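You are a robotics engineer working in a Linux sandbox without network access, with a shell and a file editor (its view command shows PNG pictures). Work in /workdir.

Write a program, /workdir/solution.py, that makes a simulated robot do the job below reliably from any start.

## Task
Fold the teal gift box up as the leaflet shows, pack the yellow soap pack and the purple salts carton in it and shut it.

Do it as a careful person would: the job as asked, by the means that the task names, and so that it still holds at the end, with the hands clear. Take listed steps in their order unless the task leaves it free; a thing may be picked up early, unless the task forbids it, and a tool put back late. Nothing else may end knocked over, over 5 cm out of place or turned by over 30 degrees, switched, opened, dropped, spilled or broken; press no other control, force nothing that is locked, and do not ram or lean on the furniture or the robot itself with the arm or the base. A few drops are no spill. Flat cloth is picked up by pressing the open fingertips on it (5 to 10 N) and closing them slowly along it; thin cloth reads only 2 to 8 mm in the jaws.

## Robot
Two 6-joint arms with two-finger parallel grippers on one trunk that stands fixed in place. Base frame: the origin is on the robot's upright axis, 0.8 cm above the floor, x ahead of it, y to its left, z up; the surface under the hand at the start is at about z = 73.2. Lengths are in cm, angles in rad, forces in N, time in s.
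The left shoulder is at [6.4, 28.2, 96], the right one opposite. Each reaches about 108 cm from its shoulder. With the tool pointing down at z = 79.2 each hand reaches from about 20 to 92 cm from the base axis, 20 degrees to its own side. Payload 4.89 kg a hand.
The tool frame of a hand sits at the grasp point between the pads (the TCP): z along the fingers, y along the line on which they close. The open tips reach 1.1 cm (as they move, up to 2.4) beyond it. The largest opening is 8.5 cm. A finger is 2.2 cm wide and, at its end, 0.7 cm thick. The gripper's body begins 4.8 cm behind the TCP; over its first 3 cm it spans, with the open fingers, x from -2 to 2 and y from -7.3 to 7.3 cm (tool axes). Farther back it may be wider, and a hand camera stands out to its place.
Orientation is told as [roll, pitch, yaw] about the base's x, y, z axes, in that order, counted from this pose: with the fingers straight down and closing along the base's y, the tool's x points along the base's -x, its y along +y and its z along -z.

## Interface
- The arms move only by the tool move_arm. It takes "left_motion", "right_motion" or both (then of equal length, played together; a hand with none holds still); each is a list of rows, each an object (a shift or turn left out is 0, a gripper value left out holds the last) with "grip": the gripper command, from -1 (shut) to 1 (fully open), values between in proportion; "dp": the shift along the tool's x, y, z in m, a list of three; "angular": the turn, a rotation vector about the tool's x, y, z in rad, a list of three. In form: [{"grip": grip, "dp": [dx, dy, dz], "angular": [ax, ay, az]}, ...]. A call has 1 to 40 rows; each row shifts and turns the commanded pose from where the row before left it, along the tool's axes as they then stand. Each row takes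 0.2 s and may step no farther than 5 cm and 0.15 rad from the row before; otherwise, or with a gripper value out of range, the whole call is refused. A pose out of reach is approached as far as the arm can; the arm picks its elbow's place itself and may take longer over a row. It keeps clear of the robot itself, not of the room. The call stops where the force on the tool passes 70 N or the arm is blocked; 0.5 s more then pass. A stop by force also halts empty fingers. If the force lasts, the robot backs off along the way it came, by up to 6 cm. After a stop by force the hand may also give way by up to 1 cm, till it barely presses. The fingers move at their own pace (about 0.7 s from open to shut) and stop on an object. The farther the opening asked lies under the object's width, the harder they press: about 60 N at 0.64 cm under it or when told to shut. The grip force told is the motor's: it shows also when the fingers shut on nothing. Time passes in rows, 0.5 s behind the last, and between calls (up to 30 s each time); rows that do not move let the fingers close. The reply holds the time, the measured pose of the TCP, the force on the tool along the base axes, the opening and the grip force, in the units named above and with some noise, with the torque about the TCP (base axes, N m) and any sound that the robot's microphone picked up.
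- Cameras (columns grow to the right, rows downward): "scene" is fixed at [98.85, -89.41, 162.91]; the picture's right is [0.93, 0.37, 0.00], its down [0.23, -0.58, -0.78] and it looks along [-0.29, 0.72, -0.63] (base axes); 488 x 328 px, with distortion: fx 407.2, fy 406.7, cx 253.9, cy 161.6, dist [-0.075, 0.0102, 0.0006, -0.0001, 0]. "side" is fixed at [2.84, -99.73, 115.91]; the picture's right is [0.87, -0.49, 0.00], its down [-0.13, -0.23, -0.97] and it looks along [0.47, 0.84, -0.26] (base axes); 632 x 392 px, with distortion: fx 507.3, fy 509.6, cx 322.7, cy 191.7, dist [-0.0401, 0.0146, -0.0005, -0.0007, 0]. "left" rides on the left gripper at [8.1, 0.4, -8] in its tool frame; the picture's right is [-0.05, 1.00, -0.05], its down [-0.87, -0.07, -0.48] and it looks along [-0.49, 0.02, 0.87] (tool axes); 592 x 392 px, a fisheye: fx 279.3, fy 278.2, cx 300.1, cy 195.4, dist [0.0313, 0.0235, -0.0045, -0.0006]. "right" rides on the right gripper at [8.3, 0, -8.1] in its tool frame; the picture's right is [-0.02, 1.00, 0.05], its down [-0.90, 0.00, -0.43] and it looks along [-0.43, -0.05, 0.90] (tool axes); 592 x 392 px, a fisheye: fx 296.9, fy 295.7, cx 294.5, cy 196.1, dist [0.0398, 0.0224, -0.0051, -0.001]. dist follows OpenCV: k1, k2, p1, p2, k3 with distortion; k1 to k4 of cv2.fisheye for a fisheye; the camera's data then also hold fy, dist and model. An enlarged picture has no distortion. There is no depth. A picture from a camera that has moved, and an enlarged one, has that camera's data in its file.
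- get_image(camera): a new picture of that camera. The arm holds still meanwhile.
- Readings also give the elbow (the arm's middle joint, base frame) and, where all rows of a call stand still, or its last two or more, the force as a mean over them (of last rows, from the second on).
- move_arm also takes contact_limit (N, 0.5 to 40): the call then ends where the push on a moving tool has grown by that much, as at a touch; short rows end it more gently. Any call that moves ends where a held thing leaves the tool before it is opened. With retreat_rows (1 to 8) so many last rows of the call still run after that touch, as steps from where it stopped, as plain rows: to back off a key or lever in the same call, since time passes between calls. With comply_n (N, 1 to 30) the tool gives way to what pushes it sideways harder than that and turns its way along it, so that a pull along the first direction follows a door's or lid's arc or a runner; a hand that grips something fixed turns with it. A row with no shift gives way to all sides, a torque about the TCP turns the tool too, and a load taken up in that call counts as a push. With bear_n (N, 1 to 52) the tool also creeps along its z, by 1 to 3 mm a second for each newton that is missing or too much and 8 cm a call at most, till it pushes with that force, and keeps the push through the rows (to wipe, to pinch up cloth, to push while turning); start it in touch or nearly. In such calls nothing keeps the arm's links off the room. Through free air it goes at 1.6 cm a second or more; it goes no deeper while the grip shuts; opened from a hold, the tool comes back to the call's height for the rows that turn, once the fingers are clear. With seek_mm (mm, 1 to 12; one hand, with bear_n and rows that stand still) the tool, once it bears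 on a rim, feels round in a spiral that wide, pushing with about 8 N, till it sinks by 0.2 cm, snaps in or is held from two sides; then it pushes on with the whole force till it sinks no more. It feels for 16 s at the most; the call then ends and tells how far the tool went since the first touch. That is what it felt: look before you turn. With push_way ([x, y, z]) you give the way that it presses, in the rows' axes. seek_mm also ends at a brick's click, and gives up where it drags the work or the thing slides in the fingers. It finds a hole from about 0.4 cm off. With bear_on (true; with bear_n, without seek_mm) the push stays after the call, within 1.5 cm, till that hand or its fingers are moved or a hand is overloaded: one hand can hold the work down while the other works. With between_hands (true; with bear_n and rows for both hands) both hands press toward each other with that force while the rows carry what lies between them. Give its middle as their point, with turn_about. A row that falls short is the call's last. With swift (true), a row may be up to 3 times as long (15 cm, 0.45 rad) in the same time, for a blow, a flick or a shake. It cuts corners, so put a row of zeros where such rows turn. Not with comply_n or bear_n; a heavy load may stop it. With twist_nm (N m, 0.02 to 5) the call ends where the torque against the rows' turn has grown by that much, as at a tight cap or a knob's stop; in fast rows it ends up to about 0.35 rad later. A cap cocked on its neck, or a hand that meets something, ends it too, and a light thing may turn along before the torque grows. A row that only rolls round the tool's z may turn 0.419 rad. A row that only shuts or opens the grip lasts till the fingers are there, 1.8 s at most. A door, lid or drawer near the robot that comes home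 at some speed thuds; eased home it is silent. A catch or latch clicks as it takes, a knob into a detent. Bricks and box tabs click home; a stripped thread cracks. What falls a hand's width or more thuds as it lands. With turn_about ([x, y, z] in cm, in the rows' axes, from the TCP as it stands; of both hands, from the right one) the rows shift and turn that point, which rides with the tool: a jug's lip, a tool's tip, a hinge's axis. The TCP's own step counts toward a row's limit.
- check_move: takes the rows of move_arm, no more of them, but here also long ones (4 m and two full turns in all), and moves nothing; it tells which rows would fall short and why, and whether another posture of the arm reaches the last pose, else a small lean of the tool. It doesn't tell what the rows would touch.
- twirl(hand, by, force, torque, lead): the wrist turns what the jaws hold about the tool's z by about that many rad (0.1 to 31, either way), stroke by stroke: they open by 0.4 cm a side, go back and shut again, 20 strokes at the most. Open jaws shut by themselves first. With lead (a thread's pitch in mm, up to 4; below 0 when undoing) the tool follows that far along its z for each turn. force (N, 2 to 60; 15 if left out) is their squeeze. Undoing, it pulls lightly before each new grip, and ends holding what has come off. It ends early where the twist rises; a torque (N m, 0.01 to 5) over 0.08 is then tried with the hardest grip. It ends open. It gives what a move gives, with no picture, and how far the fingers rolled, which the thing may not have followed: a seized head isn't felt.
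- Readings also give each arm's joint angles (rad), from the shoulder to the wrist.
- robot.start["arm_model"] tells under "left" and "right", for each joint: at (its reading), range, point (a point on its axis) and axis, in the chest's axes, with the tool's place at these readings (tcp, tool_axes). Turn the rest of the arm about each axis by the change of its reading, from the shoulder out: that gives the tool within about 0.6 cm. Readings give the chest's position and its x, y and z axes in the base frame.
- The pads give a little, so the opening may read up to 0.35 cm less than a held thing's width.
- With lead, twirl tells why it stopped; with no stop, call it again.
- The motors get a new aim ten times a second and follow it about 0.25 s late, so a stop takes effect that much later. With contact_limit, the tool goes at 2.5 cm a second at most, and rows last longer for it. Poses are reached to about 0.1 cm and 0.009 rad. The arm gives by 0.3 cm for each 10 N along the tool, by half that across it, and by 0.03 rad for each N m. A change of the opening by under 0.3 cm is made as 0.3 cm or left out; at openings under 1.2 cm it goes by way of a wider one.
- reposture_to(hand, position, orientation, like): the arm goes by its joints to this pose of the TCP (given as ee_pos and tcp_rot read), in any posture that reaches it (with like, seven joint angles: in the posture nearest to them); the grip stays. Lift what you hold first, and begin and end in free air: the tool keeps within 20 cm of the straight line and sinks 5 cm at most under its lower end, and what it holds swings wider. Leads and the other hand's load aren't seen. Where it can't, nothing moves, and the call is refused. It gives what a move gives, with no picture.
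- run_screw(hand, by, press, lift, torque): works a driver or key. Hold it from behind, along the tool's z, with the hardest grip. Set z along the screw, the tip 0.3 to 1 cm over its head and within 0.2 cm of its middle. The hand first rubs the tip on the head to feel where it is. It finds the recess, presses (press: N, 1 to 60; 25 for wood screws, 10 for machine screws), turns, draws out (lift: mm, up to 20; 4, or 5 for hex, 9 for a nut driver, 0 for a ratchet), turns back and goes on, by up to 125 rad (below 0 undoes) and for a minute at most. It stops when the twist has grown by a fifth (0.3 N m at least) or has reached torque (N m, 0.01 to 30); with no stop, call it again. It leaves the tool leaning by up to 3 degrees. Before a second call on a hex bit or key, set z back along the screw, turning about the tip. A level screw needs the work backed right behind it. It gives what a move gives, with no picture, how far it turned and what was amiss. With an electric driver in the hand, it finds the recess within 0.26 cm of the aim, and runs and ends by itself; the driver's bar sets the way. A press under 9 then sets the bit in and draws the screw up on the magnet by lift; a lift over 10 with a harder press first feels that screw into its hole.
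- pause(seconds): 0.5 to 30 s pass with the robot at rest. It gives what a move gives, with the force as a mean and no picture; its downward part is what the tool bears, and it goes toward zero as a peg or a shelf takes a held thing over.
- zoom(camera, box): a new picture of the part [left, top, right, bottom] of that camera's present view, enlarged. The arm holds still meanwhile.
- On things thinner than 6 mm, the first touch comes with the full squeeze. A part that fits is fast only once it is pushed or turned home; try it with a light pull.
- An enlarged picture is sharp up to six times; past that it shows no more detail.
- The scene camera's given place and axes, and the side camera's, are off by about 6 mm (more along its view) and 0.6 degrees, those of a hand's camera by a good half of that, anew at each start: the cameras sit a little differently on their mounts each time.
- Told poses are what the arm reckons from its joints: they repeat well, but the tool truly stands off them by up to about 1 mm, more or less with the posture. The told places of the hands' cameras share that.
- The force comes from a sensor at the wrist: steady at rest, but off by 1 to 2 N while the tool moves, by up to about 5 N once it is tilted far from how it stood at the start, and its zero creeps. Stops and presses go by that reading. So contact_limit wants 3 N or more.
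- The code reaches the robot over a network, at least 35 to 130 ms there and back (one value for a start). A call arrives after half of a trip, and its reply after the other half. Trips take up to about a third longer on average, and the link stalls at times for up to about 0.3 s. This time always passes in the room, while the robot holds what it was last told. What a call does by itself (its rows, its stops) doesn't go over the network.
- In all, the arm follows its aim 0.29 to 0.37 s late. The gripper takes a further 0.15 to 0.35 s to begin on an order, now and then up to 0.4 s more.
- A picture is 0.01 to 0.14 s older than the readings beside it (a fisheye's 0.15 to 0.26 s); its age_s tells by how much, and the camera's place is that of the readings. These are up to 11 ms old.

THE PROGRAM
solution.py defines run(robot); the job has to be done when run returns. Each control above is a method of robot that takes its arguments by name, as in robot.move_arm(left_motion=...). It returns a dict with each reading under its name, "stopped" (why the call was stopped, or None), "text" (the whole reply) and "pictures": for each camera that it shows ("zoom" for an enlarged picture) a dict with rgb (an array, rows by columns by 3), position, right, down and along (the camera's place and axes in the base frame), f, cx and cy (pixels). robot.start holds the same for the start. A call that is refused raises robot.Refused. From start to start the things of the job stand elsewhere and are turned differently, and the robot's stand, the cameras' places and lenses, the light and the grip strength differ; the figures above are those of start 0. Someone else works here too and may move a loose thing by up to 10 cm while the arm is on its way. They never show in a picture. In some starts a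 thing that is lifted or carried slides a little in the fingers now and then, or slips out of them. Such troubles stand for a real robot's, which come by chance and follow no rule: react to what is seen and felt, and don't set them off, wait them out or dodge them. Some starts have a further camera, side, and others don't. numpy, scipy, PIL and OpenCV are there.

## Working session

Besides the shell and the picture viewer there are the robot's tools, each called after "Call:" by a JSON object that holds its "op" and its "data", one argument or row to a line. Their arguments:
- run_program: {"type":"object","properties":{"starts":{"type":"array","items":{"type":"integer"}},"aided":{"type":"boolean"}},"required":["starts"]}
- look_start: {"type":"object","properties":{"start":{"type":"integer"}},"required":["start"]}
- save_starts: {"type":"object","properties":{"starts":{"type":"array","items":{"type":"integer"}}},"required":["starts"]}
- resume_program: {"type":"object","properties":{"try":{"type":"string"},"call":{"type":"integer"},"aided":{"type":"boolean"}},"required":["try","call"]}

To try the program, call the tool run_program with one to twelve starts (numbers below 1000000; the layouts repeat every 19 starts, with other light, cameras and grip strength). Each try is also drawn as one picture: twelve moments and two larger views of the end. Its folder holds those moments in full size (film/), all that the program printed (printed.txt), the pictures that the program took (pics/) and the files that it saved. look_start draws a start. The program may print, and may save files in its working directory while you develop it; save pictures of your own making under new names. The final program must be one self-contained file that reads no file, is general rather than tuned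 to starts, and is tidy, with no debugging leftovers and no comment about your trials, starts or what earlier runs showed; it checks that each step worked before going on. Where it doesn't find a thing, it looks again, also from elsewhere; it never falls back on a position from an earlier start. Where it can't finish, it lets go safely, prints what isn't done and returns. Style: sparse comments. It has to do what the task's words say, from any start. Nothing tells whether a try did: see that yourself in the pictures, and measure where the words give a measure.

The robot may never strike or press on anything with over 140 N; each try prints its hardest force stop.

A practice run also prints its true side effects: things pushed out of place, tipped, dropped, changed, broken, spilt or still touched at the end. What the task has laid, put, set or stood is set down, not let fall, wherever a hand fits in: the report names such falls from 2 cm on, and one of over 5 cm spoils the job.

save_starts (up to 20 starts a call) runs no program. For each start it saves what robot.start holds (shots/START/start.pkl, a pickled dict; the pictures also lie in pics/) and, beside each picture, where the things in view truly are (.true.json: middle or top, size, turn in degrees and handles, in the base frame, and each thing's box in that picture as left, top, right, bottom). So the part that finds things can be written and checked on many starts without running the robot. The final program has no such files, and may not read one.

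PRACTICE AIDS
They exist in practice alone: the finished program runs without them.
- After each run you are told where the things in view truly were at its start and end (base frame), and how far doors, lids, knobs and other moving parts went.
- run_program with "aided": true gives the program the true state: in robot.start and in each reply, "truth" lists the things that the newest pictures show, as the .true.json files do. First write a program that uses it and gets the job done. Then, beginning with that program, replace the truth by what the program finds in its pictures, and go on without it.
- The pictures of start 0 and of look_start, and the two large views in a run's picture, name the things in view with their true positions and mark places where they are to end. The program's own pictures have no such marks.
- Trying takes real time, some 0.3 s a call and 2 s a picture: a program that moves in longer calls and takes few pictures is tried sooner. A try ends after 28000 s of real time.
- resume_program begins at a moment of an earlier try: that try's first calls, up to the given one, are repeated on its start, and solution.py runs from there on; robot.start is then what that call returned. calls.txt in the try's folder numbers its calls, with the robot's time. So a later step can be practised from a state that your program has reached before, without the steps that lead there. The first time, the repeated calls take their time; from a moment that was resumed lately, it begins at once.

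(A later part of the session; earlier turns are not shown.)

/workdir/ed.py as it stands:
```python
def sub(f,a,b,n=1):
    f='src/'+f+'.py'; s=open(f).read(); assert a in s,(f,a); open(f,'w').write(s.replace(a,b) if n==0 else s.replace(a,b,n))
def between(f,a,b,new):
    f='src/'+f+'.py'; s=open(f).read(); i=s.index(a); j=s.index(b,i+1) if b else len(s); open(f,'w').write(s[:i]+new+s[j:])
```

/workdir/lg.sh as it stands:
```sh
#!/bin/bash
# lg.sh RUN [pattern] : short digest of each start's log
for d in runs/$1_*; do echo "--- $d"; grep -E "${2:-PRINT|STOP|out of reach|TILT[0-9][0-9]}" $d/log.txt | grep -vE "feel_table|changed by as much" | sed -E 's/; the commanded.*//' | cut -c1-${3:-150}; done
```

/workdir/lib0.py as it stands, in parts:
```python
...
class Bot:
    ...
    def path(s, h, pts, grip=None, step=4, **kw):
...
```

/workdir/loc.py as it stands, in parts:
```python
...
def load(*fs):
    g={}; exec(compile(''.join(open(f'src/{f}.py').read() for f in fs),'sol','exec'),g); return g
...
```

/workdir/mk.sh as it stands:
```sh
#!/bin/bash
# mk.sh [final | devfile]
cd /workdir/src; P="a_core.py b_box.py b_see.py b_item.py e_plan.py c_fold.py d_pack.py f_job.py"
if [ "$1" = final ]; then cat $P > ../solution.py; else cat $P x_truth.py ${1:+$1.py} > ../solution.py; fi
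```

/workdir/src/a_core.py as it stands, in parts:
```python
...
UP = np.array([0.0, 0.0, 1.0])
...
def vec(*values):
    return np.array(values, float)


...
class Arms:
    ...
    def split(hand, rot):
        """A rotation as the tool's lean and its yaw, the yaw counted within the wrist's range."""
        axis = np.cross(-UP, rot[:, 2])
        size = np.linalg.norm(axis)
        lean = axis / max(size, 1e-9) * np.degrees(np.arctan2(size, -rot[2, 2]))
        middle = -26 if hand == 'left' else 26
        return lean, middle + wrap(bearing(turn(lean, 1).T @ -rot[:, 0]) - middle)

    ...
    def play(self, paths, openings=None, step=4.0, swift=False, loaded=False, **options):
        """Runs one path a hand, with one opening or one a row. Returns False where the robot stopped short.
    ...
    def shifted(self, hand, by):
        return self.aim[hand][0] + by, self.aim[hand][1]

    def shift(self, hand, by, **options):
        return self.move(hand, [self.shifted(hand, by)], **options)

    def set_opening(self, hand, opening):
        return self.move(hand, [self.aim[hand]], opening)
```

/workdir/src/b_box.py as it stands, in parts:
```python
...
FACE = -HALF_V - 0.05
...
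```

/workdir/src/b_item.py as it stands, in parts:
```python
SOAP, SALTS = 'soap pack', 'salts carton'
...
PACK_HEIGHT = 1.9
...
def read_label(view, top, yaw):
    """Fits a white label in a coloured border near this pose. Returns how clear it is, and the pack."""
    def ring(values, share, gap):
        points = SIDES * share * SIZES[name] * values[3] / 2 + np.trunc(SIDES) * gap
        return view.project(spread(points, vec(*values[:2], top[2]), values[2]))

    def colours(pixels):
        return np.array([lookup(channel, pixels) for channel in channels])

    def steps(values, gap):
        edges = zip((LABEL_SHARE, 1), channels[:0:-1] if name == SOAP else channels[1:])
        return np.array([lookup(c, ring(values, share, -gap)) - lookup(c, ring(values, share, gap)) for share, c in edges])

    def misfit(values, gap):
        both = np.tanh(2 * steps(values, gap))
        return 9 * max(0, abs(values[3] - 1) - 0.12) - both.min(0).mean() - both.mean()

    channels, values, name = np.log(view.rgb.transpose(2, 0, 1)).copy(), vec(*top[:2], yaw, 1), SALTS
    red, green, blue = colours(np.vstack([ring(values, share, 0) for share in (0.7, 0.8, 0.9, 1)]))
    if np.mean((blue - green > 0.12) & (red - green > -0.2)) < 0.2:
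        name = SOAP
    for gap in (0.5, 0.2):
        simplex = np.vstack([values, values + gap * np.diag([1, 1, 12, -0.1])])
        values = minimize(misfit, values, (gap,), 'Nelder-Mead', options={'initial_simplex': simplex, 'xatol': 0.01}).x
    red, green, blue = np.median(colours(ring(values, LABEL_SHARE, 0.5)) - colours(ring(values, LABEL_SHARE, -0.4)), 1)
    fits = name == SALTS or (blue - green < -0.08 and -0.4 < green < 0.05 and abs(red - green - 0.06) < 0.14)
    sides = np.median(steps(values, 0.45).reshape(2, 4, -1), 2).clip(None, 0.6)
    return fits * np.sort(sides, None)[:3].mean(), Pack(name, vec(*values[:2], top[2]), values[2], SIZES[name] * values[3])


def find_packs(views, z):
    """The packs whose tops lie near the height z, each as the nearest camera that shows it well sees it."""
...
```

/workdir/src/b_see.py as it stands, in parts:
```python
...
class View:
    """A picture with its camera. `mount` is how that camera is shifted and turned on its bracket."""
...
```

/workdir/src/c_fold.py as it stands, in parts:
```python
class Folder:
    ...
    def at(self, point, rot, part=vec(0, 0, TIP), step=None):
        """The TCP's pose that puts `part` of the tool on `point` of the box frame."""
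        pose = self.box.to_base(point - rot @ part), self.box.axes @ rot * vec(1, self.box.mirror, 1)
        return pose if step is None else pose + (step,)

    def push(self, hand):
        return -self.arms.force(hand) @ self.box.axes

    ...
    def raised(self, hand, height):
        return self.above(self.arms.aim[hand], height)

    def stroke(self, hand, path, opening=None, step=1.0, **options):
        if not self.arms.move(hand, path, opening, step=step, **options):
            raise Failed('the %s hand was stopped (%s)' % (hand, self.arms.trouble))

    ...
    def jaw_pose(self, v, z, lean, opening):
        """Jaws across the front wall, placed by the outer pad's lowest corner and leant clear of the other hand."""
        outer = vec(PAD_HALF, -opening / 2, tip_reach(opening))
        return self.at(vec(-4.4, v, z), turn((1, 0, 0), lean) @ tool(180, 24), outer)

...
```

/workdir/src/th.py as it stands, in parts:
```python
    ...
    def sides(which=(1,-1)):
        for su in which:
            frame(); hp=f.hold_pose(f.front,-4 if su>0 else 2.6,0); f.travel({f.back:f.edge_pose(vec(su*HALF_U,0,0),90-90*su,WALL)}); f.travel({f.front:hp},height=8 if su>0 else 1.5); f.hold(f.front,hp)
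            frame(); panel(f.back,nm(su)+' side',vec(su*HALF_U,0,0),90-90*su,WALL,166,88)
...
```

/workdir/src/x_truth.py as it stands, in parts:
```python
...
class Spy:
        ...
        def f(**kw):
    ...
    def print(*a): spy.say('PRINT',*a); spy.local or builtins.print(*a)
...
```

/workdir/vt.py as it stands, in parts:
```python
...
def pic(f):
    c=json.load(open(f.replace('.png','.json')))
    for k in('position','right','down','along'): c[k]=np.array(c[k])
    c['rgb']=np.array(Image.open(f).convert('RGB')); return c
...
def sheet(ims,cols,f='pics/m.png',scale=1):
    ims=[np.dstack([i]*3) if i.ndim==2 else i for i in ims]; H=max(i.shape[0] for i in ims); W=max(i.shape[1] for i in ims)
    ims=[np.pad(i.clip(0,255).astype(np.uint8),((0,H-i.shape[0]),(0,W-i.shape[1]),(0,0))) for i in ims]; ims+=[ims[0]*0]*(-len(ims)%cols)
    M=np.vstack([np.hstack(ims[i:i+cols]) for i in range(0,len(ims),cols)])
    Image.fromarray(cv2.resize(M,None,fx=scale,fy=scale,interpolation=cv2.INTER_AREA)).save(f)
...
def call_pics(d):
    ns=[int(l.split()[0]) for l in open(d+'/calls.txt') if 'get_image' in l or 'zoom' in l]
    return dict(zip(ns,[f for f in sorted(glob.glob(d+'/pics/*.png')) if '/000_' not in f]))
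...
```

Call:
{"op": "run_program", "data": {
  "starts": [5,7,8,9,11,13],
  "aided": true
}}

```text
start 5: the program ran to its end; ended at 613 s after 280 calls; force stops 0; side effects: none; picture: runs/045_start5/film.png
truly, at the start (base frame, cm): teal gift box middle [57.6, 23.4, 74.8], turned 97.0 degrees; yellow soap pack middle [48.2, 40.3, 75.6], turned -52.0 degrees; teal gift box inside top [57.4, 23.3, 75.0], turned 97.0 degrees; purple salts carton middle [55.5, -29.7, 75.6], turned 22.0 degrees; teal gift box right back ear middle [46.2, 31.8, 74.8], turned to 0.0 degrees (shut 90.0, open 0.0); teal gift box right lid wing middle [36.2, 29.5, 74.8], turned to 0.0 degrees (shut 90.0, open 0.0); teal gift box left side middle [58.7, 13.6, 74.8], turned to -0.0 degrees (shut 90.0, open 0.0); gift box leaflet middle [90.2, 6.2, 87.9], turned -86.0 degrees; teal gift box right side middle [56.4, 33.1, 74.8], turned to -0.0 degrees (shut 90.0, open 0.0); teal gift box left front ear middle [68.9, 14.9, 74.8], turned to -0.0 degrees (shut 90.0, open 0.0); teal gift box back wall middle [47.3, 22.1, 74.8], turned to -0.0 degrees (shut 90.0, open 0.0); teal gift box lid middle [37.6, 20.9, 74.8], turned to 0.0 degrees (shut 90.0, open 0.0); teal gift box left back ear middle [48.6, 12.4, 74.8], turned to 0.0 degrees (shut 90.0, open 0.0); teal gift box lid flap middle [28.3, 19.8, 74.8], turned to 0.0 degrees (shut 90.0, open 0.0); teal gift box right front ear middle [66.5, 34.3, 74.8], turned to -0.0 degrees (shut 90.0, open 0.0); teal gift box left lid wing middle [38.3, 12.2, 74.8], turned to 0.0 degrees (shut 90.0, open 0.0)
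truly, at the end (base frame, cm): teal gift box middle [50.4, 12.3, 74.8], turned -180.0 degrees; yellow soap pack middle [50.3, 14.8, 75.9], turned 0.0 degrees; teal gift box inside top [50.4, 12.1, 75.0], turned -180.0 degrees; purple salts carton middle [50.3, 9.4, 75.9], turned 0.0 degrees; teal gift box wall top middle [50.4, 19.6, 80.1], turned to 84.7 degrees (shut 90.0, open 0.0); teal gift box right front ear middle [46.2, 19.6, 77.5], turned to 89.6 degrees (shut 90.0, open 0.0); teal gift box right back ear middle [46.2, 4.9, 77.5], turned to 89.5 degrees (shut 90.0, open 0.0); teal gift box front wall middle [50.4, 19.9, 77.5], turned to 89.5 degrees (shut 90.0, open 0.0); teal gift box inner wall middle [50.4, 19.2, 77.5], turned to 94.4 degrees (shut 90.0, open 0.0); teal gift box back wall middle [50.5, 4.5, 77.5], turned to 87.8 degrees (shut 90.0, open 0.0); teal gift box lid flap middle [50.4, 18.8, 77.3], turned to 84.9 degrees (shut 90.0, open 0.0); teal gift box right side middle [43.3, 12.2, 77.5], turned to 89.7 degrees (shut 90.0, open 0.0); teal gift box right lid wing middle [43.9, 11.8, 77.7], turned to 93.5 degrees (shut 90.0, open 0.0); teal gift box lid middle [50.4, 11.6, 79.8], turned to 94.8 degrees (shut 90.0, open 0.0); teal gift box left front ear middle [54.6, 19.6, 77.5], turned to 89.6 degrees (shut 90.0, open 0.0); teal gift box left back ear middle [54.7, 4.9, 77.5], turned to 89.5 degrees (shut 90.0, open 0.0)
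truly, parts that move: teal gift box right back ear turns from 90 (shut) to 0 (open) degrees: 0 at the start, -70.9 to 147.4 on the way, 89.5 at the end; teal gift box right lid wing turns from 90 (shut) to 0 (open) degrees: 0 at the start, 0 to 158.5 on the way, 93.5 at the end; teal gift box left side turns from 90 (shut) to 0 (open) degrees: -0 at the start, -0 to 158 on the way, 89.7 at the end; teal gift box right side turns from 90 (shut) to 0 (open) degrees: -0 at the start, -0 to 158.6 on the way, 89.7 at the end; teal gift box left front ear turns from 90 (shut) to 0 (open) degrees: -0 at the start, -69 to 149.5 on the way, 89.6 at the end; teal gift box back wall turns from 90 (shut) to 0 (open) degrees: -0 at the start, -0.9 to 90.5 on the way, 87.8 at the end; teal gift box lid turns from 90 (shut) to 0 (open) degrees: 0 at the start, -1 to 94.8 on the way, 94.8 at the end; teal gift box left back ear turns from 90 (shut) to 0 (open) degrees: 0 at the start, -69 to 151.5 on the way, 89.5 at the end
The box is folded, packed and shut.

start 7: the program ran to its end; ended at 593 s after 276 calls; force stops 0; side effects: none; picture: runs/045_start7/film.png
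truly, at the start (base frame, cm): teal gift box middle [65.2, 18.2, 73.2], turned 154.0 degrees; yellow soap pack middle [71.8, -24.7, 73.9], turned -159.0 degrees; teal gift box inside top [65.1, 18.1, 73.3], turned 154.0 degrees; purple salts carton middle [57.2, 39.4, 74.0], turned 0.0 degrees; teal gift box left lid wing middle [64.1, -4.0, 73.2], turned to 0.0 degrees (shut 90.0, open 0.0); teal gift box lid flap middle [52.3, -8.2, 73.2], turned to 0.0 degrees (shut 90.0, open 0.0); teal gift box lid middle [56.4, 0.1, 73.2], turned to 0.0 degrees (shut 90.0, open 0.0); teal gift box left back ear middle [69.5, 4.7, 73.2], turned to 0.0 degrees (shut 90.0, open 0.0); teal gift box right front ear middle [60.9, 31.7, 73.2], turned to -0.0 degrees (shut 90.0, open 0.0); yellow t-shirt middle [91.7, -36.4, 76.8], its own corners (two of the hem, then the upper outer ends) [[99.8, -35.2, 73.6], [92.8, -36.7, 73.6], [86.8, -26.4, 73.6], [97.8, -43.5, 73.6]], the middle of its top edge [83.1, -34.4, 73.7], 20% lying open; white washing tub middle [92.0, -35.3, 76.8], turned 93.0 degrees; teal gift box inner wall middle [72.4, 32.8, 73.2], turned to 0.0 degrees (shut 90.0, open 0.0); teal gift box wall top middle [71.1, 30.2, 73.2], turned to -0.0 degrees (shut 90.0, open 0.0); teal gift box back wall middle [60.7, 8.9, 73.2], turned to -0.0 degrees (shut 90.0, open 0.0); teal gift box front wall middle [69.8, 27.5, 73.2], turned to -0.0 degrees (shut 90.0, open 0.0); teal gift box right side middle [56.4, 22.5, 73.2], turned to -0.0 degrees (shut 90.0, open 0.0)
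truly, at the end (base frame, cm): teal gift box middle [58.7, 10.3, 73.2], turned -180.0 degrees; yellow soap pack middle [58.6, 12.6, 74.2], turned -179.0 degrees; teal gift box inside top [58.7, 10.1, 73.3], turned -180.0 degrees; purple salts carton middle [58.5, 6.9, 74.3], turned 1.0 degrees; teal gift box wall top middle [58.6, 17.6, 78.5], turned to 86.0 degrees (shut 90.0, open 0.0); teal gift box right front ear middle [54.4, 17.6, 75.8], turned to 89.6 degrees (shut 90.0, open 0.0); teal gift box right back ear middle [54.5, 2.9, 75.8], turned to 89.5 degrees (shut 90.0, open 0.0); teal gift box front wall middle [58.6, 17.9, 75.8], turned to 89.5 degrees (shut 90.0, open 0.0); teal gift box inner wall middle [58.6, 17.2, 75.9], turned to 93.2 degrees (shut 90.0, open 0.0); teal gift box back wall middle [58.7, 2.5, 75.8], turned to 87.8 degrees (shut 90.0, open 0.0); teal gift box lid flap middle [58.6, 16.8, 75.6], turned to 84.9 degrees (shut 90.0, open 0.0); teal gift box right lid wing middle [52.1, 9.7, 76.1], turned to 94.6 degrees (shut 90.0, open 0.0); teal gift box right side middle [51.5, 10.2, 75.8], turned to 89.7 degrees (shut 90.0, open 0.0); teal gift box lid middle [58.7, 9.6, 78.1], turned to 94.8 degrees (shut 90.0, open 0.0); teal gift box left front ear middle [62.8, 17.6, 75.8], turned to 89.6 degrees (shut 90.0, open 0.0); teal gift box left back ear middle [62.9, 2.9, 75.8], turned to 89.5 degrees (shut 90.0, open 0.0)
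truly, parts that move: teal gift box left lid wing turns from 90 (shut) to 0 (open) degrees: 0 at the start, 0 to 161.5 on the way, 95.3 at the end; teal gift box lid flap turns from 90 (shut) to 0 (open) degrees: 0 at the start, 0 to 118.6 on the way, 84.9 at the end; teal gift box lid turns from 90 (shut) to 0 (open) degrees: 0 at the start, -0.3 to 94.9 on the way, 94.8 at the end; teal gift box left back ear turns from 90 (shut) to 0 (open) degrees: 0 at the start, -72.3 to 147.6 on the way, 89.5 at the end; teal gift box right front ear turns from 90 (shut) to 0 (open) degrees: -0 at the start, -69.1 to 152.9 on the way, 89.6 at the end; teal gift box inner wall turns from 90 (shut) to 0 (open) degrees: 0 at the start, 0 to 128.8 on the way, 93.2 at the end; teal gift box wall top turns from 90 (shut) to 0 (open) degrees: -0 at the start, -0 to 87.4 on the way, 86 at the end; teal gift box back wall turns from 90 (shut) to 0 (open) degrees: -0 at the start, -0.9 to 90.5 on the way, 87.8 at the end
pack the salts: the fingers met something beside the salts carton
The box is folded, packed and shut.

start 8: the program ran to its end; ended at 632 s after 305 calls; force stops 0; side effects: none; picture: runs/045_start8/film.png
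truly, at the start (base frame, cm): teal gift box middle [66.5, 3.7, 74.6], turned 141.0 degrees; yellow soap pack middle [59.5, 37.8, 75.4], turned 105.0 degrees; teal gift box inside top [66.4, 3.6, 74.7], turned 141.0 degrees; purple salts carton middle [64.1, -31.8, 75.4], turned -12.0 degrees; towel middle [77.4, 48.1, 77.0], its own corners [[78.5, 38.9, 74.7], [83.6, 47.9, 74.7], [82.1, 59.6, 74.7], [72.5, 40.1, 77.7]], 20% lying open; teal gift box right front ear middle [65.2, 17.8, 74.6], turned to -0.0 degrees (shut 90.0, open 0.0); teal gift box inner wall middle [76.6, 16.4, 74.6], turned to 0.0 degrees (shut 90.0, open 0.0); teal gift box wall top middle [74.8, 14.1, 74.6], turned to -0.0 degrees (shut 90.0, open 0.0); teal gift box lid middle [53.9, -12.0, 74.6], turned to 0.0 degrees (shut 90.0, open 0.0); teal gift box front wall middle [72.9, 11.8, 74.6], turned to -0.0 degrees (shut 90.0, open 0.0); teal gift box lid flap middle [48.1, -19.3, 74.6], turned to 0.0 degrees (shut 90.0, open 0.0); teal gift box left lid wing middle [60.5, -17.7, 74.6], turned to 0.0 degrees (shut 90.0, open 0.0); teal gift box right side middle [58.8, 9.8, 74.6], turned to -0.0 degrees (shut 90.0, open 0.0); teal gift box right lid wing middle [46.9, -6.8, 74.6], turned to 0.0 degrees (shut 90.0, open 0.0); teal gift box back wall middle [60.0, -4.4, 74.6], turned to -0.0 degrees (shut 90.0, open 0.0); teal gift box left back ear middle [67.7, -10.4, 74.6], turned to 0.0 degrees (shut 90.0, open 0.0)
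truly, at the end (base frame, cm): teal gift box middle [55.1, 11.1, 74.6], turned -179.0 degrees; yellow soap pack middle [54.9, 13.5, 75.7], turned -179.0 degrees; teal gift box inside top [55.1, 11.0, 74.7], turned -179.0 degrees; purple salts carton middle [55.0, 7.9, 75.7], turned 1.0 degrees; teal gift box wall top middle [55.0, 18.5, 79.9], turned to 81.2 degrees (shut 90.0, open 0.0); teal gift box right front ear middle [50.8, 18.4, 77.2], turned to 89.6 degrees (shut 90.0, open 0.0); teal gift box right back ear middle [51.0, 3.7, 77.2], turned to 89.5 degrees (shut 90.0, open 0.0); teal gift box front wall middle [55.0, 18.8, 77.2], turned to 89.5 degrees (shut 90.0, open 0.0); teal gift box inner wall middle [55.0, 18.1, 77.4], turned to 97.9 degrees (shut 90.0, open 0.0); teal gift box back wall middle [55.2, 3.4, 77.2], turned to 88.2 degrees (shut 90.0, open 0.0); teal gift box lid flap middle [55.0, 17.7, 77.0], turned to 85.4 degrees (shut 90.0, open 0.0); teal gift box right side middle [47.9, 11.0, 77.2], turned to 89.7 degrees (shut 90.0, open 0.0); teal gift box right lid wing middle [48.6, 10.6, 77.5], turned to 95.4 degrees (shut 90.0, open 0.0); teal gift box lid middle [55.1, 10.5, 79.5], turned to 94.5 degrees (shut 90.0, open 0.0); teal gift box left front ear middle [59.2, 18.5, 77.2], turned to 89.6 degrees (shut 90.0, open 0.0); teal gift box left back ear middle [59.5, 3.8, 77.2], turned to 89.5 degrees (shut 90.0, open 0.0)
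truly, parts that move: teal gift box right front ear turns from 90 (shut) to 0 (open) degrees: -0 at the start, -68.1 to 150.4 on the way, 89.6 at the end; teal gift box inner wall turns from 90 (shut) to 0 (open) degrees: 0 at the start, 0 to 126.2 on the way, 97.9 at the end; teal gift box wall top turns from 90 (shut) to 0 (open) degrees: -0 at the start, -0 to 82.2 on the way, 81.2 at the end; teal gift box lid turns from 90 (shut) to 0 (open) degrees: 0 at the start, -0.3 to 94.5 on the way, 94.5 at the end; teal gift box front wall turns from 90 (shut) to 0 (open) degrees: -0 at the start, -0 to 90.5 on the way, 89.5 at the end; teal gift box lid flap turns from 90 (shut) to 0 (open) degrees: 0 at the start, 0 to 114.6 on the way, 85.4 at the end; teal gift box left lid wing turns from 90 (shut) to 0 (open) degrees: 0 at the start, 0 to 161.8 on the way, 96 at the end; teal gift box right side turns from 90 (shut) to 0 (open) degrees: -0 at the start, -0 to 157.7 on the way, 89.7 at the end
set the soap pack aside: the soap pack is not where it was
set the soap pack aside: the soap pack is not where it was
The box is folded, packed and shut.

start 9: the program ran to its end; ended at 569 s after 259 calls; force stops 0; side effects: none; picture: runs/045_start9/film.png
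truly, at the start (base frame, cm): teal gift box middle [59.9, 6.1, 74.1], turned 41.0 degrees; yellow soap pack middle [59.9, 37.8, 74.9], turned -28.0 degrees; teal gift box inside top [59.8, 6.3, 74.2], turned 41.0 degrees; purple salts carton middle [71.3, -31.0, 74.9], turned 79.0 degrees; teal gift box left front ear middle [59.2, -8.0, 74.1], turned to -0.0 degrees (shut 90.0, open 0.0); teal gift box inner wall middle [70.6, -6.1, 74.1], turned to 0.0 degrees (shut 90.0, open 0.0); teal gift box wall top middle [68.6, -3.9, 74.1], turned to -0.0 degrees (shut 90.0, open 0.0); teal gift box front wall middle [66.7, -1.6, 74.1], turned to -0.0 degrees (shut 90.0, open 0.0); teal gift box right lid wing middle [53.0, 27.3, 74.1], turned to 0.0 degrees (shut 90.0, open 0.0); teal gift box right back ear middle [60.5, 20.3, 74.1], turned to 0.0 degrees (shut 90.0, open 0.0); teal gift box left side middle [52.5, -0.3, 74.1], turned to -0.0 degrees (shut 90.0, open 0.0); teal gift box right front ear middle [74.0, 4.9, 74.1], turned to -0.0 degrees (shut 90.0, open 0.0); teal gift box lid middle [46.6, 21.3, 74.1], turned to 0.0 degrees (shut 90.0, open 0.0); teal gift box right side middle [67.3, 12.6, 74.1], turned to -0.0 degrees (shut 90.0, open 0.0); teal gift box back wall middle [53.1, 13.9, 74.1], turned to -0.0 degrees (shut 90.0, open 0.0); teal gift box lid flap middle [40.5, 28.3, 74.1], turned to 0.0 degrees (shut 90.0, open 0.0)
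truly, at the end (base frame, cm): teal gift box middle [58.8, -8.2, 74.1], turned -1.0 degrees; yellow soap pack middle [58.7, -11.0, 75.2], turned -1.0 degrees; teal gift box inside top [58.8, -8.0, 74.2], turned -1.0 degrees; purple salts carton middle [58.9, -5.6, 75.2], turned -1.0 degrees; teal gift box wall top middle [58.6, -15.5, 79.4], turned to 88.5 degrees (shut 90.0, open 0.0); teal gift box left back ear middle [54.7, -0.7, 76.8], turned to 89.6 degrees (shut 90.0, open 0.0); teal gift box left front ear middle [54.4, -15.4, 76.8], turned to 89.6 degrees (shut 90.0, open 0.0); teal gift box back wall middle [59.0, -0.5, 76.7], turned to 89.8 degrees (shut 90.0, open 0.0); teal gift box front wall middle [58.6, -15.9, 76.7], turned to 89.5 degrees (shut 90.0, open 0.0); teal gift box inner wall middle [58.6, -15.1, 76.8], turned to 90.8 degrees (shut 90.0, open 0.0); teal gift box left lid wing middle [52.3, -7.7, 77.0], turned to 95.4 degrees (shut 90.0, open 0.0); teal gift box left side middle [51.6, -8.0, 76.7], turned to 89.6 degrees (shut 90.0, open 0.0); teal gift box lid flap middle [58.6, -14.8, 76.5], turned to 87.2 degrees (shut 90.0, open 0.0); teal gift box lid middle [58.8, -7.6, 79.0], turned to 92.9 degrees (shut 90.0, open 0.0); teal gift box right back ear middle [63.2, -0.9, 76.8], turned to 89.6 degrees (shut 90.0, open 0.0); teal gift box right front ear middle [62.8, -15.6, 76.8], turned to 89.6 degrees (shut 90.0, open 0.0)
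truly, parts that move: teal gift box left front ear turns from 90 (shut) to 0 (open) degrees: -0 at the start, -68.9 to 149.4 on the way, 89.6 at the end; teal gift box inner wall turns from 90 (shut) to 0 (open) degrees: 0 at the start, 0 to 126.3 on the way, 90.8 at the end; teal gift box wall top turns from 90 (shut) to 0 (open) degrees: -0 at the start, -0 to 90.1 on the way, 88.5 at the end; teal gift box front wall turns from 90 (shut) to 0 (open) degrees: -0 at the start, -0 to 90.6 on the way, 89.5 at the end; teal gift box right lid wing turns from 90 (shut) to 0 (open) degrees: 0 at the start, 0 to 161.8 on the way, 96 at the end; teal gift box right back ear turns from 90 (shut) to 0 (open) degrees: 0 at the start, -71.7 to 148.5 on the way, 89.6 at the end; teal gift box left side turns from 90 (shut) to 0 (open) degrees: -0 at the start, -0 to 157.9 on the way, 89.6 at the end; teal gift box right front ear turns from 90 (shut) to 0 (open) degrees: -0 at the start, -71.7 to 149.8 on the way, 89.6 at the end
The box is folded, packed and shut.

start 11: the program ran to its end; ended at 558 s after 259 calls; force stops 0; side effects: none; picture: runs/045_start11/film.png
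truly, at the start (base frame, cm): teal gift box middle [56.3, 9.0, 74.3], turned 85.0 degrees; yellow soap pack middle [67.4, 25.3, 75.1], turned -4.0 degrees; teal gift box inside top [56.2, 9.0, 74.5], turned 85.0 degrees; purple salts carton middle [52.6, -42.6, 75.1], turned 3.0 degrees; teal gift box left front ear middle [65.6, -1.7, 74.3], turned to -0.0 degrees (shut 90.0, open 0.0); teal gift box right side middle [57.2, 18.8, 74.3], turned to -0.0 degrees (shut 90.0, open 0.0); teal gift box right back ear middle [47.0, 19.7, 74.3], turned to 0.0 degrees (shut 90.0, open 0.0); teal gift box left side middle [55.4, -0.8, 74.3], turned to -0.0 degrees (shut 90.0, open 0.0); teal gift box right front ear middle [67.4, 17.8, 74.3], turned to -0.0 degrees (shut 90.0, open 0.0); teal gift box right lid wing middle [36.8, 19.6, 74.3], turned to 0.0 degrees (shut 90.0, open 0.0); teal gift box back wall middle [46.0, 10.0, 74.3], turned to -0.0 degrees (shut 90.0, open 0.0); teal gift box left back ear middle [45.2, 0.2, 74.3], turned to 0.0 degrees (shut 90.0, open 0.0); teal gift box front wall middle [66.6, 8.0, 74.3], turned to -0.0 degrees (shut 90.0, open 0.0); gift box leaflet middle [94.6, -8.4, 87.5], turned -93.0 degrees; teal gift box wall top middle [69.6, 7.8, 74.3], turned to -0.0 degrees (shut 90.0, open 0.0); teal gift box inner wall middle [72.5, 7.5, 74.3], turned to 0.0 degrees (shut 90.0, open 0.0)
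truly, at the end (base frame, cm): teal gift box middle [57.3, -10.4, 74.3], turned -1.0 degrees; yellow soap pack middle [57.3, -13.1, 75.4], turned -1.0 degrees; teal gift box inside top [57.3, -10.2, 74.5], turned -1.0 degrees; purple salts carton middle [57.1, -7.7, 75.4], turned -1.0 degrees; teal gift box wall top middle [57.1, -17.7, 79.6], turned to 89.3 degrees (shut 90.0, open 0.0); teal gift box left front ear middle [52.9, -17.6, 77.0], turned to 89.6 degrees (shut 90.0, open 0.0); teal gift box left back ear middle [53.2, -2.9, 77.0], turned to 89.5 degrees (shut 90.0, open 0.0); teal gift box front wall middle [57.1, -18.0, 77.0], turned to 89.5 degrees (shut 90.0, open 0.0); teal gift box inner wall middle [57.1, -17.3, 77.0], turned to 89.9 degrees (shut 90.0, open 0.0); teal gift box back wall middle [57.4, -2.6, 77.0], turned to 87.8 degrees (shut 90.0, open 0.0); teal gift box lid flap middle [57.1, -16.9, 76.8], turned to 84.9 degrees (shut 90.0, open 0.0); teal gift box left side middle [50.1, -10.2, 77.0], turned to 89.7 degrees (shut 90.0, open 0.0); teal gift box left lid wing middle [50.7, -9.8, 77.3], turned to 94.8 degrees (shut 90.0, open 0.0); teal gift box lid middle [57.3, -9.7, 79.3], turned to 94.8 degrees (shut 90.0, open 0.0); teal gift box right front ear middle [61.4, -17.8, 77.0], turned to 89.6 degrees (shut 90.0, open 0.0); teal gift box right back ear middle [61.6, -3.1, 77.0], turned to 89.5 degrees (shut 90.0, open 0.0)
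truly, parts that move: teal gift box left front ear turns from 90 (shut) to 0 (open) degrees: -0 at the start, -70.5 to 150.9 on the way, 89.6 at the end; teal gift box right side turns from 90 (shut) to 0 (open) degrees: -0 at the start, -0 to 158.5 on the way, 89.7 at the end; teal gift box right back ear turns from 90 (shut) to 0 (open) degrees: 0 at the start, -70.6 to 150.1 on the way, 89.5 at the end; teal gift box left side turns from 90 (shut) to 0 (open) degrees: -0 at the start, -0 to 158.4 on the way, 89.7 at the end; teal gift box right front ear turns from 90 (shut) to 0 (open) degrees: -0 at the start, -70.6 to 149.8 on the way, 89.6 at the end; teal gift box right lid wing turns from 90 (shut) to 0 (open) degrees: 0 at the start, 0 to 161.6 on the way, 95.2 at the end; teal gift box back wall turns from 90 (shut) to 0 (open) degrees: -0 at the start, -1.3 to 90.5 on the way, 87.8 at the end; teal gift box left back ear turns from 90 (shut) to 0 (open) degrees: 0 at the start, -70.4 to 148.8 on the way, 89.5 at the end
The box is folded, packed and shut.

start 13: the program ran to its end; ended at 577 s after 281 calls; force stops 0; side effects: none; picture: runs/045_start13/film.png
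truly, at the start (base frame, cm): teal gift box middle [59.1, -0.4, 74.8], turned -37.0 degrees; yellow soap pack middle [58.7, -31.7, 75.7], turned -3.0 degrees; teal gift box inside top [59.2, -0.2, 75.0], turned -37.0 degrees; purple salts carton middle [62.9, 37.8, 75.6], turned -109.0 degrees; teal gift box left lid wing middle [64.6, 21.2, 74.8], turned to 0.0 degrees (shut 90.0, open 0.0); teal gift box lid flap middle [77.0, 23.0, 74.8], turned to 0.0 degrees (shut 90.0, open 0.0); teal gift box lid middle [71.3, 15.6, 74.8], turned to 0.0 degrees (shut 90.0, open 0.0); teal gift box left back ear middle [57.6, 13.7, 74.8], turned to 0.0 degrees (shut 90.0, open 0.0); teal gift box right lid wing middle [78.5, 10.5, 74.8], turned to 0.0 degrees (shut 90.0, open 0.0); teal gift box back wall middle [65.4, 7.8, 74.8], turned to -0.0 degrees (shut 90.0, open 0.0); towel middle [80.7, 48.2, 77.3], its own corners [[81.6, 38.9, 75.0], [87.0, 47.8, 75.0], [85.7, 59.6, 75.0], [75.7, 40.3, 78.0]], 20% lying open; yellow t-shirt middle [87.5, -41.8, 78.5], its own corners (two of the hem, then the upper outer ends) [[95.7, -40.7, 75.2], [88.6, -42.1, 75.2], [82.8, -31.7, 75.2], [93.5, -49.0, 75.2]], the middle of its top edge [78.9, -39.6, 75.4], 20% lying open; teal gift box right front ear middle [60.6, -14.5, 74.8], turned to -0.0 degrees (shut 90.0, open 0.0); white washing tub middle [87.8, -40.8, 78.3], turned 92.0 degrees; teal gift box right back ear middle [73.1, 1.8, 74.8], turned to 0.0 degrees (shut 90.0, open 0.0); teal gift box left side middle [51.3, 5.6, 74.8], turned to -0.0 degrees (shut 90.0, open 0.0)
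truly, at the end (base frame, cm): teal gift box middle [57.8, -6.5, 74.8], turned -1.0 degrees; yellow soap pack middle [57.5, -9.2, 76.0], turned -2.0 degrees; teal gift box inside top [57.8, -6.3, 75.0], turned -1.0 degrees; purple salts carton middle [57.8, -3.9, 75.9], turned 178.0 degrees; teal gift box wall top middle [57.6, -13.8, 80.2], turned to 90.1 degrees (shut 90.0, open 0.0); teal gift box left front ear middle [53.4, -13.7, 77.5], turned to 89.6 degrees (shut 90.0, open 0.0); teal gift box left back ear middle [53.7, 1.0, 77.5], turned to 89.5 degrees (shut 90.0, open 0.0); teal gift box front wall middle [57.6, -14.2, 77.5], turned to 89.5 degrees (shut 90.0, open 0.0); teal gift box back wall middle [58.0, 1.2, 77.5], turned to 88.6 degrees (shut 90.0, open 0.0); teal gift box inner wall middle [57.6, -13.5, 77.5], turned to 89.1 degrees (shut 90.0, open 0.0); teal gift box left lid wing middle [51.3, -5.9, 77.8], turned to 95.9 degrees (shut 90.0, open 0.0); teal gift box lid flap middle [57.6, -13.0, 77.3], turned to 85.8 degrees (shut 90.0, open 0.0); teal gift box left side middle [50.6, -6.3, 77.5], turned to 89.6 degrees (shut 90.0, open 0.0); teal gift box lid middle [57.8, -5.9, 79.8], turned to 94.1 degrees (shut 90.0, open 0.0); teal gift box right front ear middle [61.8, -13.9, 77.5], turned to 89.6 degrees (shut 90.0, open 0.0); teal gift box right back ear middle [62.2, 0.7, 77.5], turned to 89.5 degrees (shut 90.0, open 0.0)
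truly, parts that move: teal gift box left lid wing turns from 90 (shut) to 0 (open) degrees: 0 at the start, 0 to 161.9 on the way, 95.9 at the end; teal gift box lid flap turns from 90 (shut) to 0 (open) degrees: 0 at the start, 0 to 104.6 on the way, 85.8 at the end; teal gift box lid turns from 90 (shut) to 0 (open) degrees: 0 at the start, -1.7 to 94.1 on the way, 94.1 at the end; teal gift box left back ear turns from 90 (shut) to 0 (open) degrees: 0 at the start, -71.6 to 148.3 on the way, 89.5 at the end; teal gift box right lid wing turns from 90 (shut) to 0 (open) degrees: 0 at the start, 0 to 161.8 on the way, 95.3 at the end; teal gift box back wall turns from 90 (shut) to 0 (open) degrees: -0 at the start, -1.5 to 90.5 on the way, 88.6 at the end; teal gift box right front ear turns from 90 (shut) to 0 (open) degrees: -0 at the start, -71 to 148.7 on the way, 89.6 at the end; teal gift box right back ear turns from 90 (shut) to 0 (open) degrees: 0 at the start, -70.9 to 151.1 on the way, 89.5 at the end
The box is folded, packed and shut.
```

```bash
cd /workdir; sed -i 's/grep -v feel_table/grep -vE "feel_table|changed by as much"/' lg.sh; ./lg.sh 045
```

```text
--- runs/045_start11
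PRINT The box is folded, packed and shut.
--- runs/045_start13
PRINT The box is folded, packed and shut.
--- runs/045_start5
PRINT The box is folded, packed and shut.
--- runs/045_start7
PRINT pack the salts: the fingers met something beside the salts carton
PRINT The box is folded, packed and shut.
--- runs/045_start8
PRINT set the soap pack aside: the soap pack is not where it was
PRINT set the soap pack aside: the soap pack is not where it was
PRINT The box is folded, packed and shut.
--- runs/045_start9
PRINT The box is folded, packed and shut.
```

```bash
cd /workdir
for d in runs/041_* runs/045_*; do echo "${d:5} :" $(grep -E " (seat_tabs|roll_in) " $d/log.txt | tail -n +2 | sed -E 's/ (soap|salts|box|.[bf]e|.w|.s|t|F|B)=\S+//g; s/^[0-9]+ \w+//; s/!! heard: //; s/!!.*//' | tr '\n' '|') $(python3 -c "
import pickle;print(pickle.load(open('$d/rec.pkl','rb'))[-1]['truth']['wall top']['now'])"); done | cut -c1-250
```

```text
041_start1 : T=15 I=130 lF=-3,-3,8 w=2.0/28| T=20 lF=-1,-12,7 w=1.76/37| T=28 I=128 lF=-7,-4,31 w=1.56/31| T=60 I=119 rF=-5,-3,26| T=63 I=116 rF=-6,-5,34| T=70 I=110 rF=-8,-6,41| T=80 I=101 TILT1 rF=-8,-7,49| T=86 I=94 TILT1 rF=-10,-8,56 click, click
041_start19 : T=47 I=118 w=1.43/4 | lF=1,1,2 w=1.43/4 rF=-5,-4,34| T=55 I=124 lF=1,-3,1 w=0.92/35| T=59 I=120 lF=-3,0,28 w=0.92/35| T=64 I=116 rF=-5,-5,28| T=85 I=96 rF=-6,-6,34 click, click| T=89 I=91 w=3.03/0| T=88| w=7.51/0| w=7.51/0| 88.1
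041_start29 : T=13 I=130 lF=-1,-4,14 w=1.96/26| T=14 I=131 lF=-2,-11,12 w=1.89/24| T=34 I=127 lF=-6,-3,31 w=1.44/30| T=61 I=119 rF=-5,-4,24| T=78 I=103 rF=-7,-6,30| T=81 I=99 rF=-9,-7,39 click, click| T=90 I=90 TILT1 w=3.01/0| T=89| w=7.56/0| w=7.53/
041_start3 : T=31 I=126 TILT1 lF=-1,2,7 w=1.68/10| T=49 I=125 TILT1 lF=-1,-2,5 w=1.08/16| T=59 I=121 TILT1 lF=-2,2,10 w=0.92/12| T=63 I=116 TILT1 rF=-4,-2,24| T=69 I=111 rF=-6,-2,32| T=77 I=103 rF=-8,-0,36| T=83 I=97 rF=-8,-1,43 click, click| T=91 I=
041_start4 : T=14 I=133 TILT1 lF=2,1,11 w=1.92/23| T=20 TILT1 lF=4,-4,10 w=1.64/44| T=33 I=130 TILT1 lF=3,6,32 w=1.36/31| T=60 I=120 TILT1 rF=-6,-8,26| T=74 I=106 rF=-8,-9,32| T=81 I=99 rF=-10,-10,38 click, click| T=91 I=90 TILT2 w=3.0/0| T=90 TILT1|
041_start6 : T=22 I=127 rF=-1,1,9 w=1.85/21| T=29 rF=0,6,8 w=1.52/38| T=58 I=121 rF=-4,-4,25 w=0.92/15| T=81 I=100 lF=-4,4,20 click, click| I=99 w=2.97/0| T=80| w=7.52/0| w=7.52/0| 79.6
045_start11 : T=20 I=128 rF=1,2,7 w=1.92/23| T=24 I=129 rF=1,9,6 w=1.72/39| T=31 I=127 rF=-5,1,31 w=1.51/31| T=60 I=120 lF=-5,4,22| T=66 I=114 lF=-6,6,30| T=81 I=99 lF=-8,7,36 click, click| T=91 I=90 TILT1 w=2.96/0| T=90| w=7.49/0| w=7.51/0| 89.3
045_start13 : T=12 I=137 rF=-1,-3,4 w=1.76/20| T=22 I=135 rF=-1,3,4 w=1.44/61| T=33 I=132 rF=-5,-2,30 w=1.28/50| T=60 I=119 lF=-5,5,24| T=61 lF=-8,6,32| T=81 I=99 lF=-9,8,38 click, click| T=92 I=88 TILT2 w=2.96/0| T=91| w=7.49/0| w=7.49/0| 90.1
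045_start5 : T=21 I=127 lF=-1,-4,3 w=1.96/19| T=28 lF=1,-8,2 w=1.64/32| T=57 I=121 lF=-2,5,24 w=0.96/13| T=73 I=107 rF=-4,-5,19| T=81 I=100 rF=-5,-6,29 click, click| T=85 I=96 TILT1 w=3.0/0| I=94| w=7.52/0| w=7.52/0| 84.7
045_start7 : T=20 I=128 lF=1,-1,8 w=1.89/15| T=23 I=129 lF=1,-6,7 w=1.71/26| T=56 I=121 lF=-2,9,24 w=1.01/10| T=78 I=103 rF=-4,-4,21| T=81 I=100 rF=-6,-5,31 click, click| T=87 I=93 TILT1 w=3.01/0| T=86| w=7.53/0| w=7.53/0| 86.0
045_start8 : T=28 I=126 lF=-3,5,11 w=1.61/11| T=45 I=125 lF=-1,-3,9 w=1.12/31| T=58 I=121 lF=-6,6,33 w=0.91/24| T=82 I=99 rF=-4,-5,21 click, click| I=98 w=2.96/0|| w=7.49/0| w=7.49/0| 81.2
045_start9 : T=26 I=126 rF=-3,-1,5 w=1.81/19| T=43 rF=0,3,4 w=1.16/37| T=54 I=123 rF=-4,-4,28 w=0.97/22| T=66 I=114 lF=-4,5,23| T=75 I=105 lF=-6,6,29| T=83 I=98 lF=-8,7,37 click, click| T=90 I=90 TILT1 w=2.95/0| T=89| w=7.56/0| w=7.56/0| 88.5
```

```bash
cd /workdir && cat > e1.py <<'E'
from ed import *
between('c_fold',"        for _ in range(6):\n            if self.arms.clicked","        self.stroke(self.back, [self.raised(self.back, 9)",'''        for z in np.linspace(1.9, 1.4, 6):
            if self.arms.clicked or idle - self.push(self.back)[2] > 54:
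                break
            self.arms.play({self.back: [self.arms.shifted(self.back, -UP * 0.45)], self.front: [pinching(z)]}, step=0.25)
        self.arms.set_opening(self.front, 3)
        if self.arms.clicked:
            self.arms.shift(self.back, -UP * np.clip((34 - idle + self.push(self.back)[2]) / 19, 0, 1.2), step=0.25)
''')
between('c_fold',"        self.stroke(self.front, [self.jaw_pose(FACE - 0.1, 3.3","        p, rot = self.at(vec(5,",'''        def pinching(z):
            return self.jaw_pose(FACE - 0.1, z, 0, 0.9)

        self.stroke(self.front, [pinching(3.3)] * 3, pinch)
        self.stroke(self.front, [pinching(2.1)], step=0.2)
''')
E
python3 e1.py; ./mk.sh; sed -E 's/ box=\S+//' runs/045_start8/log.txt | awk '/survey/{f=1} /lift_edge/{exit} f' | cut -c1-140 | head -30; python3 -c "
from vt import *
print({n:f[-13:] for n,f in call_pics('runs/045_start8').items() if 15<n<50}); r=pickle.load(open('runs/045_start8/rec.pkl','rb'))[0]; print(r['after']['packs'])"
```

```text
  == survey n=16 err [-0.01 -0.05] 0.3
18 settle t=26
PRINT set the soap pack aside: the soap pack is not where it was
20 let_go t=27
21 let_go t=28
22 let_go t=29
23 let_go t=30
25 settle t=34
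28 settle t=35
31 settle t=39
PRINT set the soap pack aside: the soap pack is not where it was
33 let_go t=40
34 let_go t=41
35 let_go t=43
36 let_go t=44
38 settle t=47
41 settle t=49
44 settle t=53
46 pick t=54 w=7.8/0
47 pick t=56 w=7.8/0
48 squeeze t=58 soap=59.6,37.8,75.4,105 w=5.67/0
49 squeeze t=60 soap=59.5,37.7,75.4,106 w=5.51/6
50 squeeze t=61 w=5.51/30
51 settle t=62
  == overhang [ 0.04 -0.14  0.  ]
53 carry t=66 soap=59.6,42.0,76.6,180 w=5.51/30
54 carry t=67 soap=59.6,42.0,76.3,180 w=5.51/30
55 set_down t=68 soap=59.5,42.0,75.4,180 w=5.51/30
56 set_down t=70 soap=59.5,42.0,75.4,-180 w=6.24/0
57 set_aside t=72
{16: '019_right.png', 19: '/023_left.png', 26: '/031_left.png', 27: '032_right.png', 29: '034_scene.png', 32: '/037_left.png', 39: '/046_left.png', 40: '047_right.png', 42: '049_scene.png', 45: '/052_left.png'}
{'soap pack': (array([59.56, 37.78, 76.23]), np.float64(105.45921862539552), array([8.72, 5.54])), 'salts carton': (array([ 64.18, -31.91,  76.23]), np.float64(167.6872515494118), array([10.14,  5.07]))}
```

```bash
cd /workdir && cat > t2.py <<'E'
from vt import *
d='runs/045_start8'; r=pickle.load(open(d+'/rec.pkl','rb'))[0]; P=call_pics(d); ims=[]
src=open('src/b_item.py').read().replace("    return fits *","    print('   ',name,values,'rgb %.2f %.2f %.2f'%(red,green,blue),fits,sides.ravel())\n    return fits *")
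import vt; exec(src,vt.__dict__)
for n in (19,32,45):
    v=View(pic(P[n]),r['after']['mounts']['left']); print(n,list(vt.find_packs([v],76.23))); ims.append(v.picture['rgb'][40:300,150:450])
sheet(ims,3)
E
python3 t2.py
```

```text
    soap pack [40.85  2.5  45.56  0.89] rgb -0.40 -0.43 -0.44 False [0.6  0.41 0.34 0.11 0.6  0.18 0.21 0.16]
    soap pack [ 60.56  37.94 105.3    1.01] rgb -0.07 -0.13 -0.37 True [-0.03  0.6   0.6   0.13  0.21 -0.05  0.6   0.36]
19 []
    soap pack [40.86  2.33 49.97  0.93] rgb -0.32 -0.34 -0.36 False [0.6  0.56 0.17 0.08 0.6  0.   0.08 0.13]
    soap pack [ 59.8   36.89 105.15   1.02] rgb -0.09 -0.19 -0.25 False [ 0.55  0.19  0.05  0.32  0.46  0.6   0.23 -0.05]
32 []
    soap pack [40.84  2.21 53.58  0.96] rgb -0.32 -0.33 -0.31 False [0.6  0.6  0.2  0.09 0.6  0.03 0.11 0.15]
    soap pack [ 59.54  37.65 105.51   1.02] rgb -0.07 -0.17 -0.52 True [0.56 0.11 0.6  0.34 0.46 0.6  0.6  0.39]
45 ['soap pack']
```

View /workdir/pics/m.png

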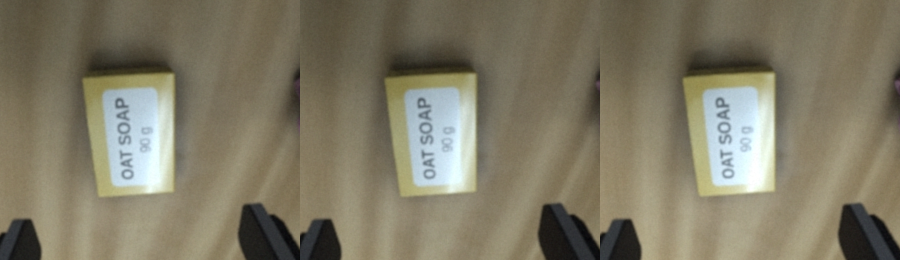

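```bash
cd /workdir && ls runs/045_start8/pics | sed -n 10,16p; cat > t3.py <<'E'
"""pack finder on all recorded hand pictures"""
from vt import *
import vt,collections
N={'yellow soap pack':SOAP,'purple salts carton':SALTS}
C=collections.Counter(); E=[]; t0=time.time()
for d in sorted(sum((glob.glob('runs/'+a) for a in sys.argv[1:]),[])):
    R=pickle.load(open(d+'/rec.pkl','rb')); M=R[0]['after']['mounts']
    for n,f in call_pics(d).items():
        cam=f[:-4].split('_')[-1]; tf=f[:-4]+'.true.json'
        if cam=='scene' or not os.path.exists(tf): continue
        T={N[t['name']]:t for t in json.load(open(tf))['things'] if t['name'] in N}
        if not T and n%4: continue
        v=View(pic(f),M[cam]); z=R[0]['after']['origin'][2]+PACK_HEIGHT
        if any(t['centre'][2]>z for t in T.values()): continue
        F=find_packs([v],z); C['pics']+=1
        for k,t in T.items():
            near='near' if np.linalg.norm(v.eye-t['centre'])<27 else 'far'
            if k not in F:
                C[near,'miss']+=1
                if near=='near': print('miss',d,n,k)
            else:
                e=np.linalg.norm(F[k].top[:2]-t['centre'][:2]); C[near,'ok' if e<1 else 'off']+=1
                if e>1 or (near=='near' and e>.35): print('off',d,n,k,'%.1f'%e,near)
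        for k in F.keys()-T.keys(): C['false']+=1; print('false',d,n,k,F[k].top)
print(dict(C),'%.0f s'%(time.time()-t0))
E
python3 t3.py '045_*' | tail -12
```

```text
003_left.png
004_right.json
004_right.png
008_left.json
008_left.png
009_right.json
009_right.png
{} 0 s
```

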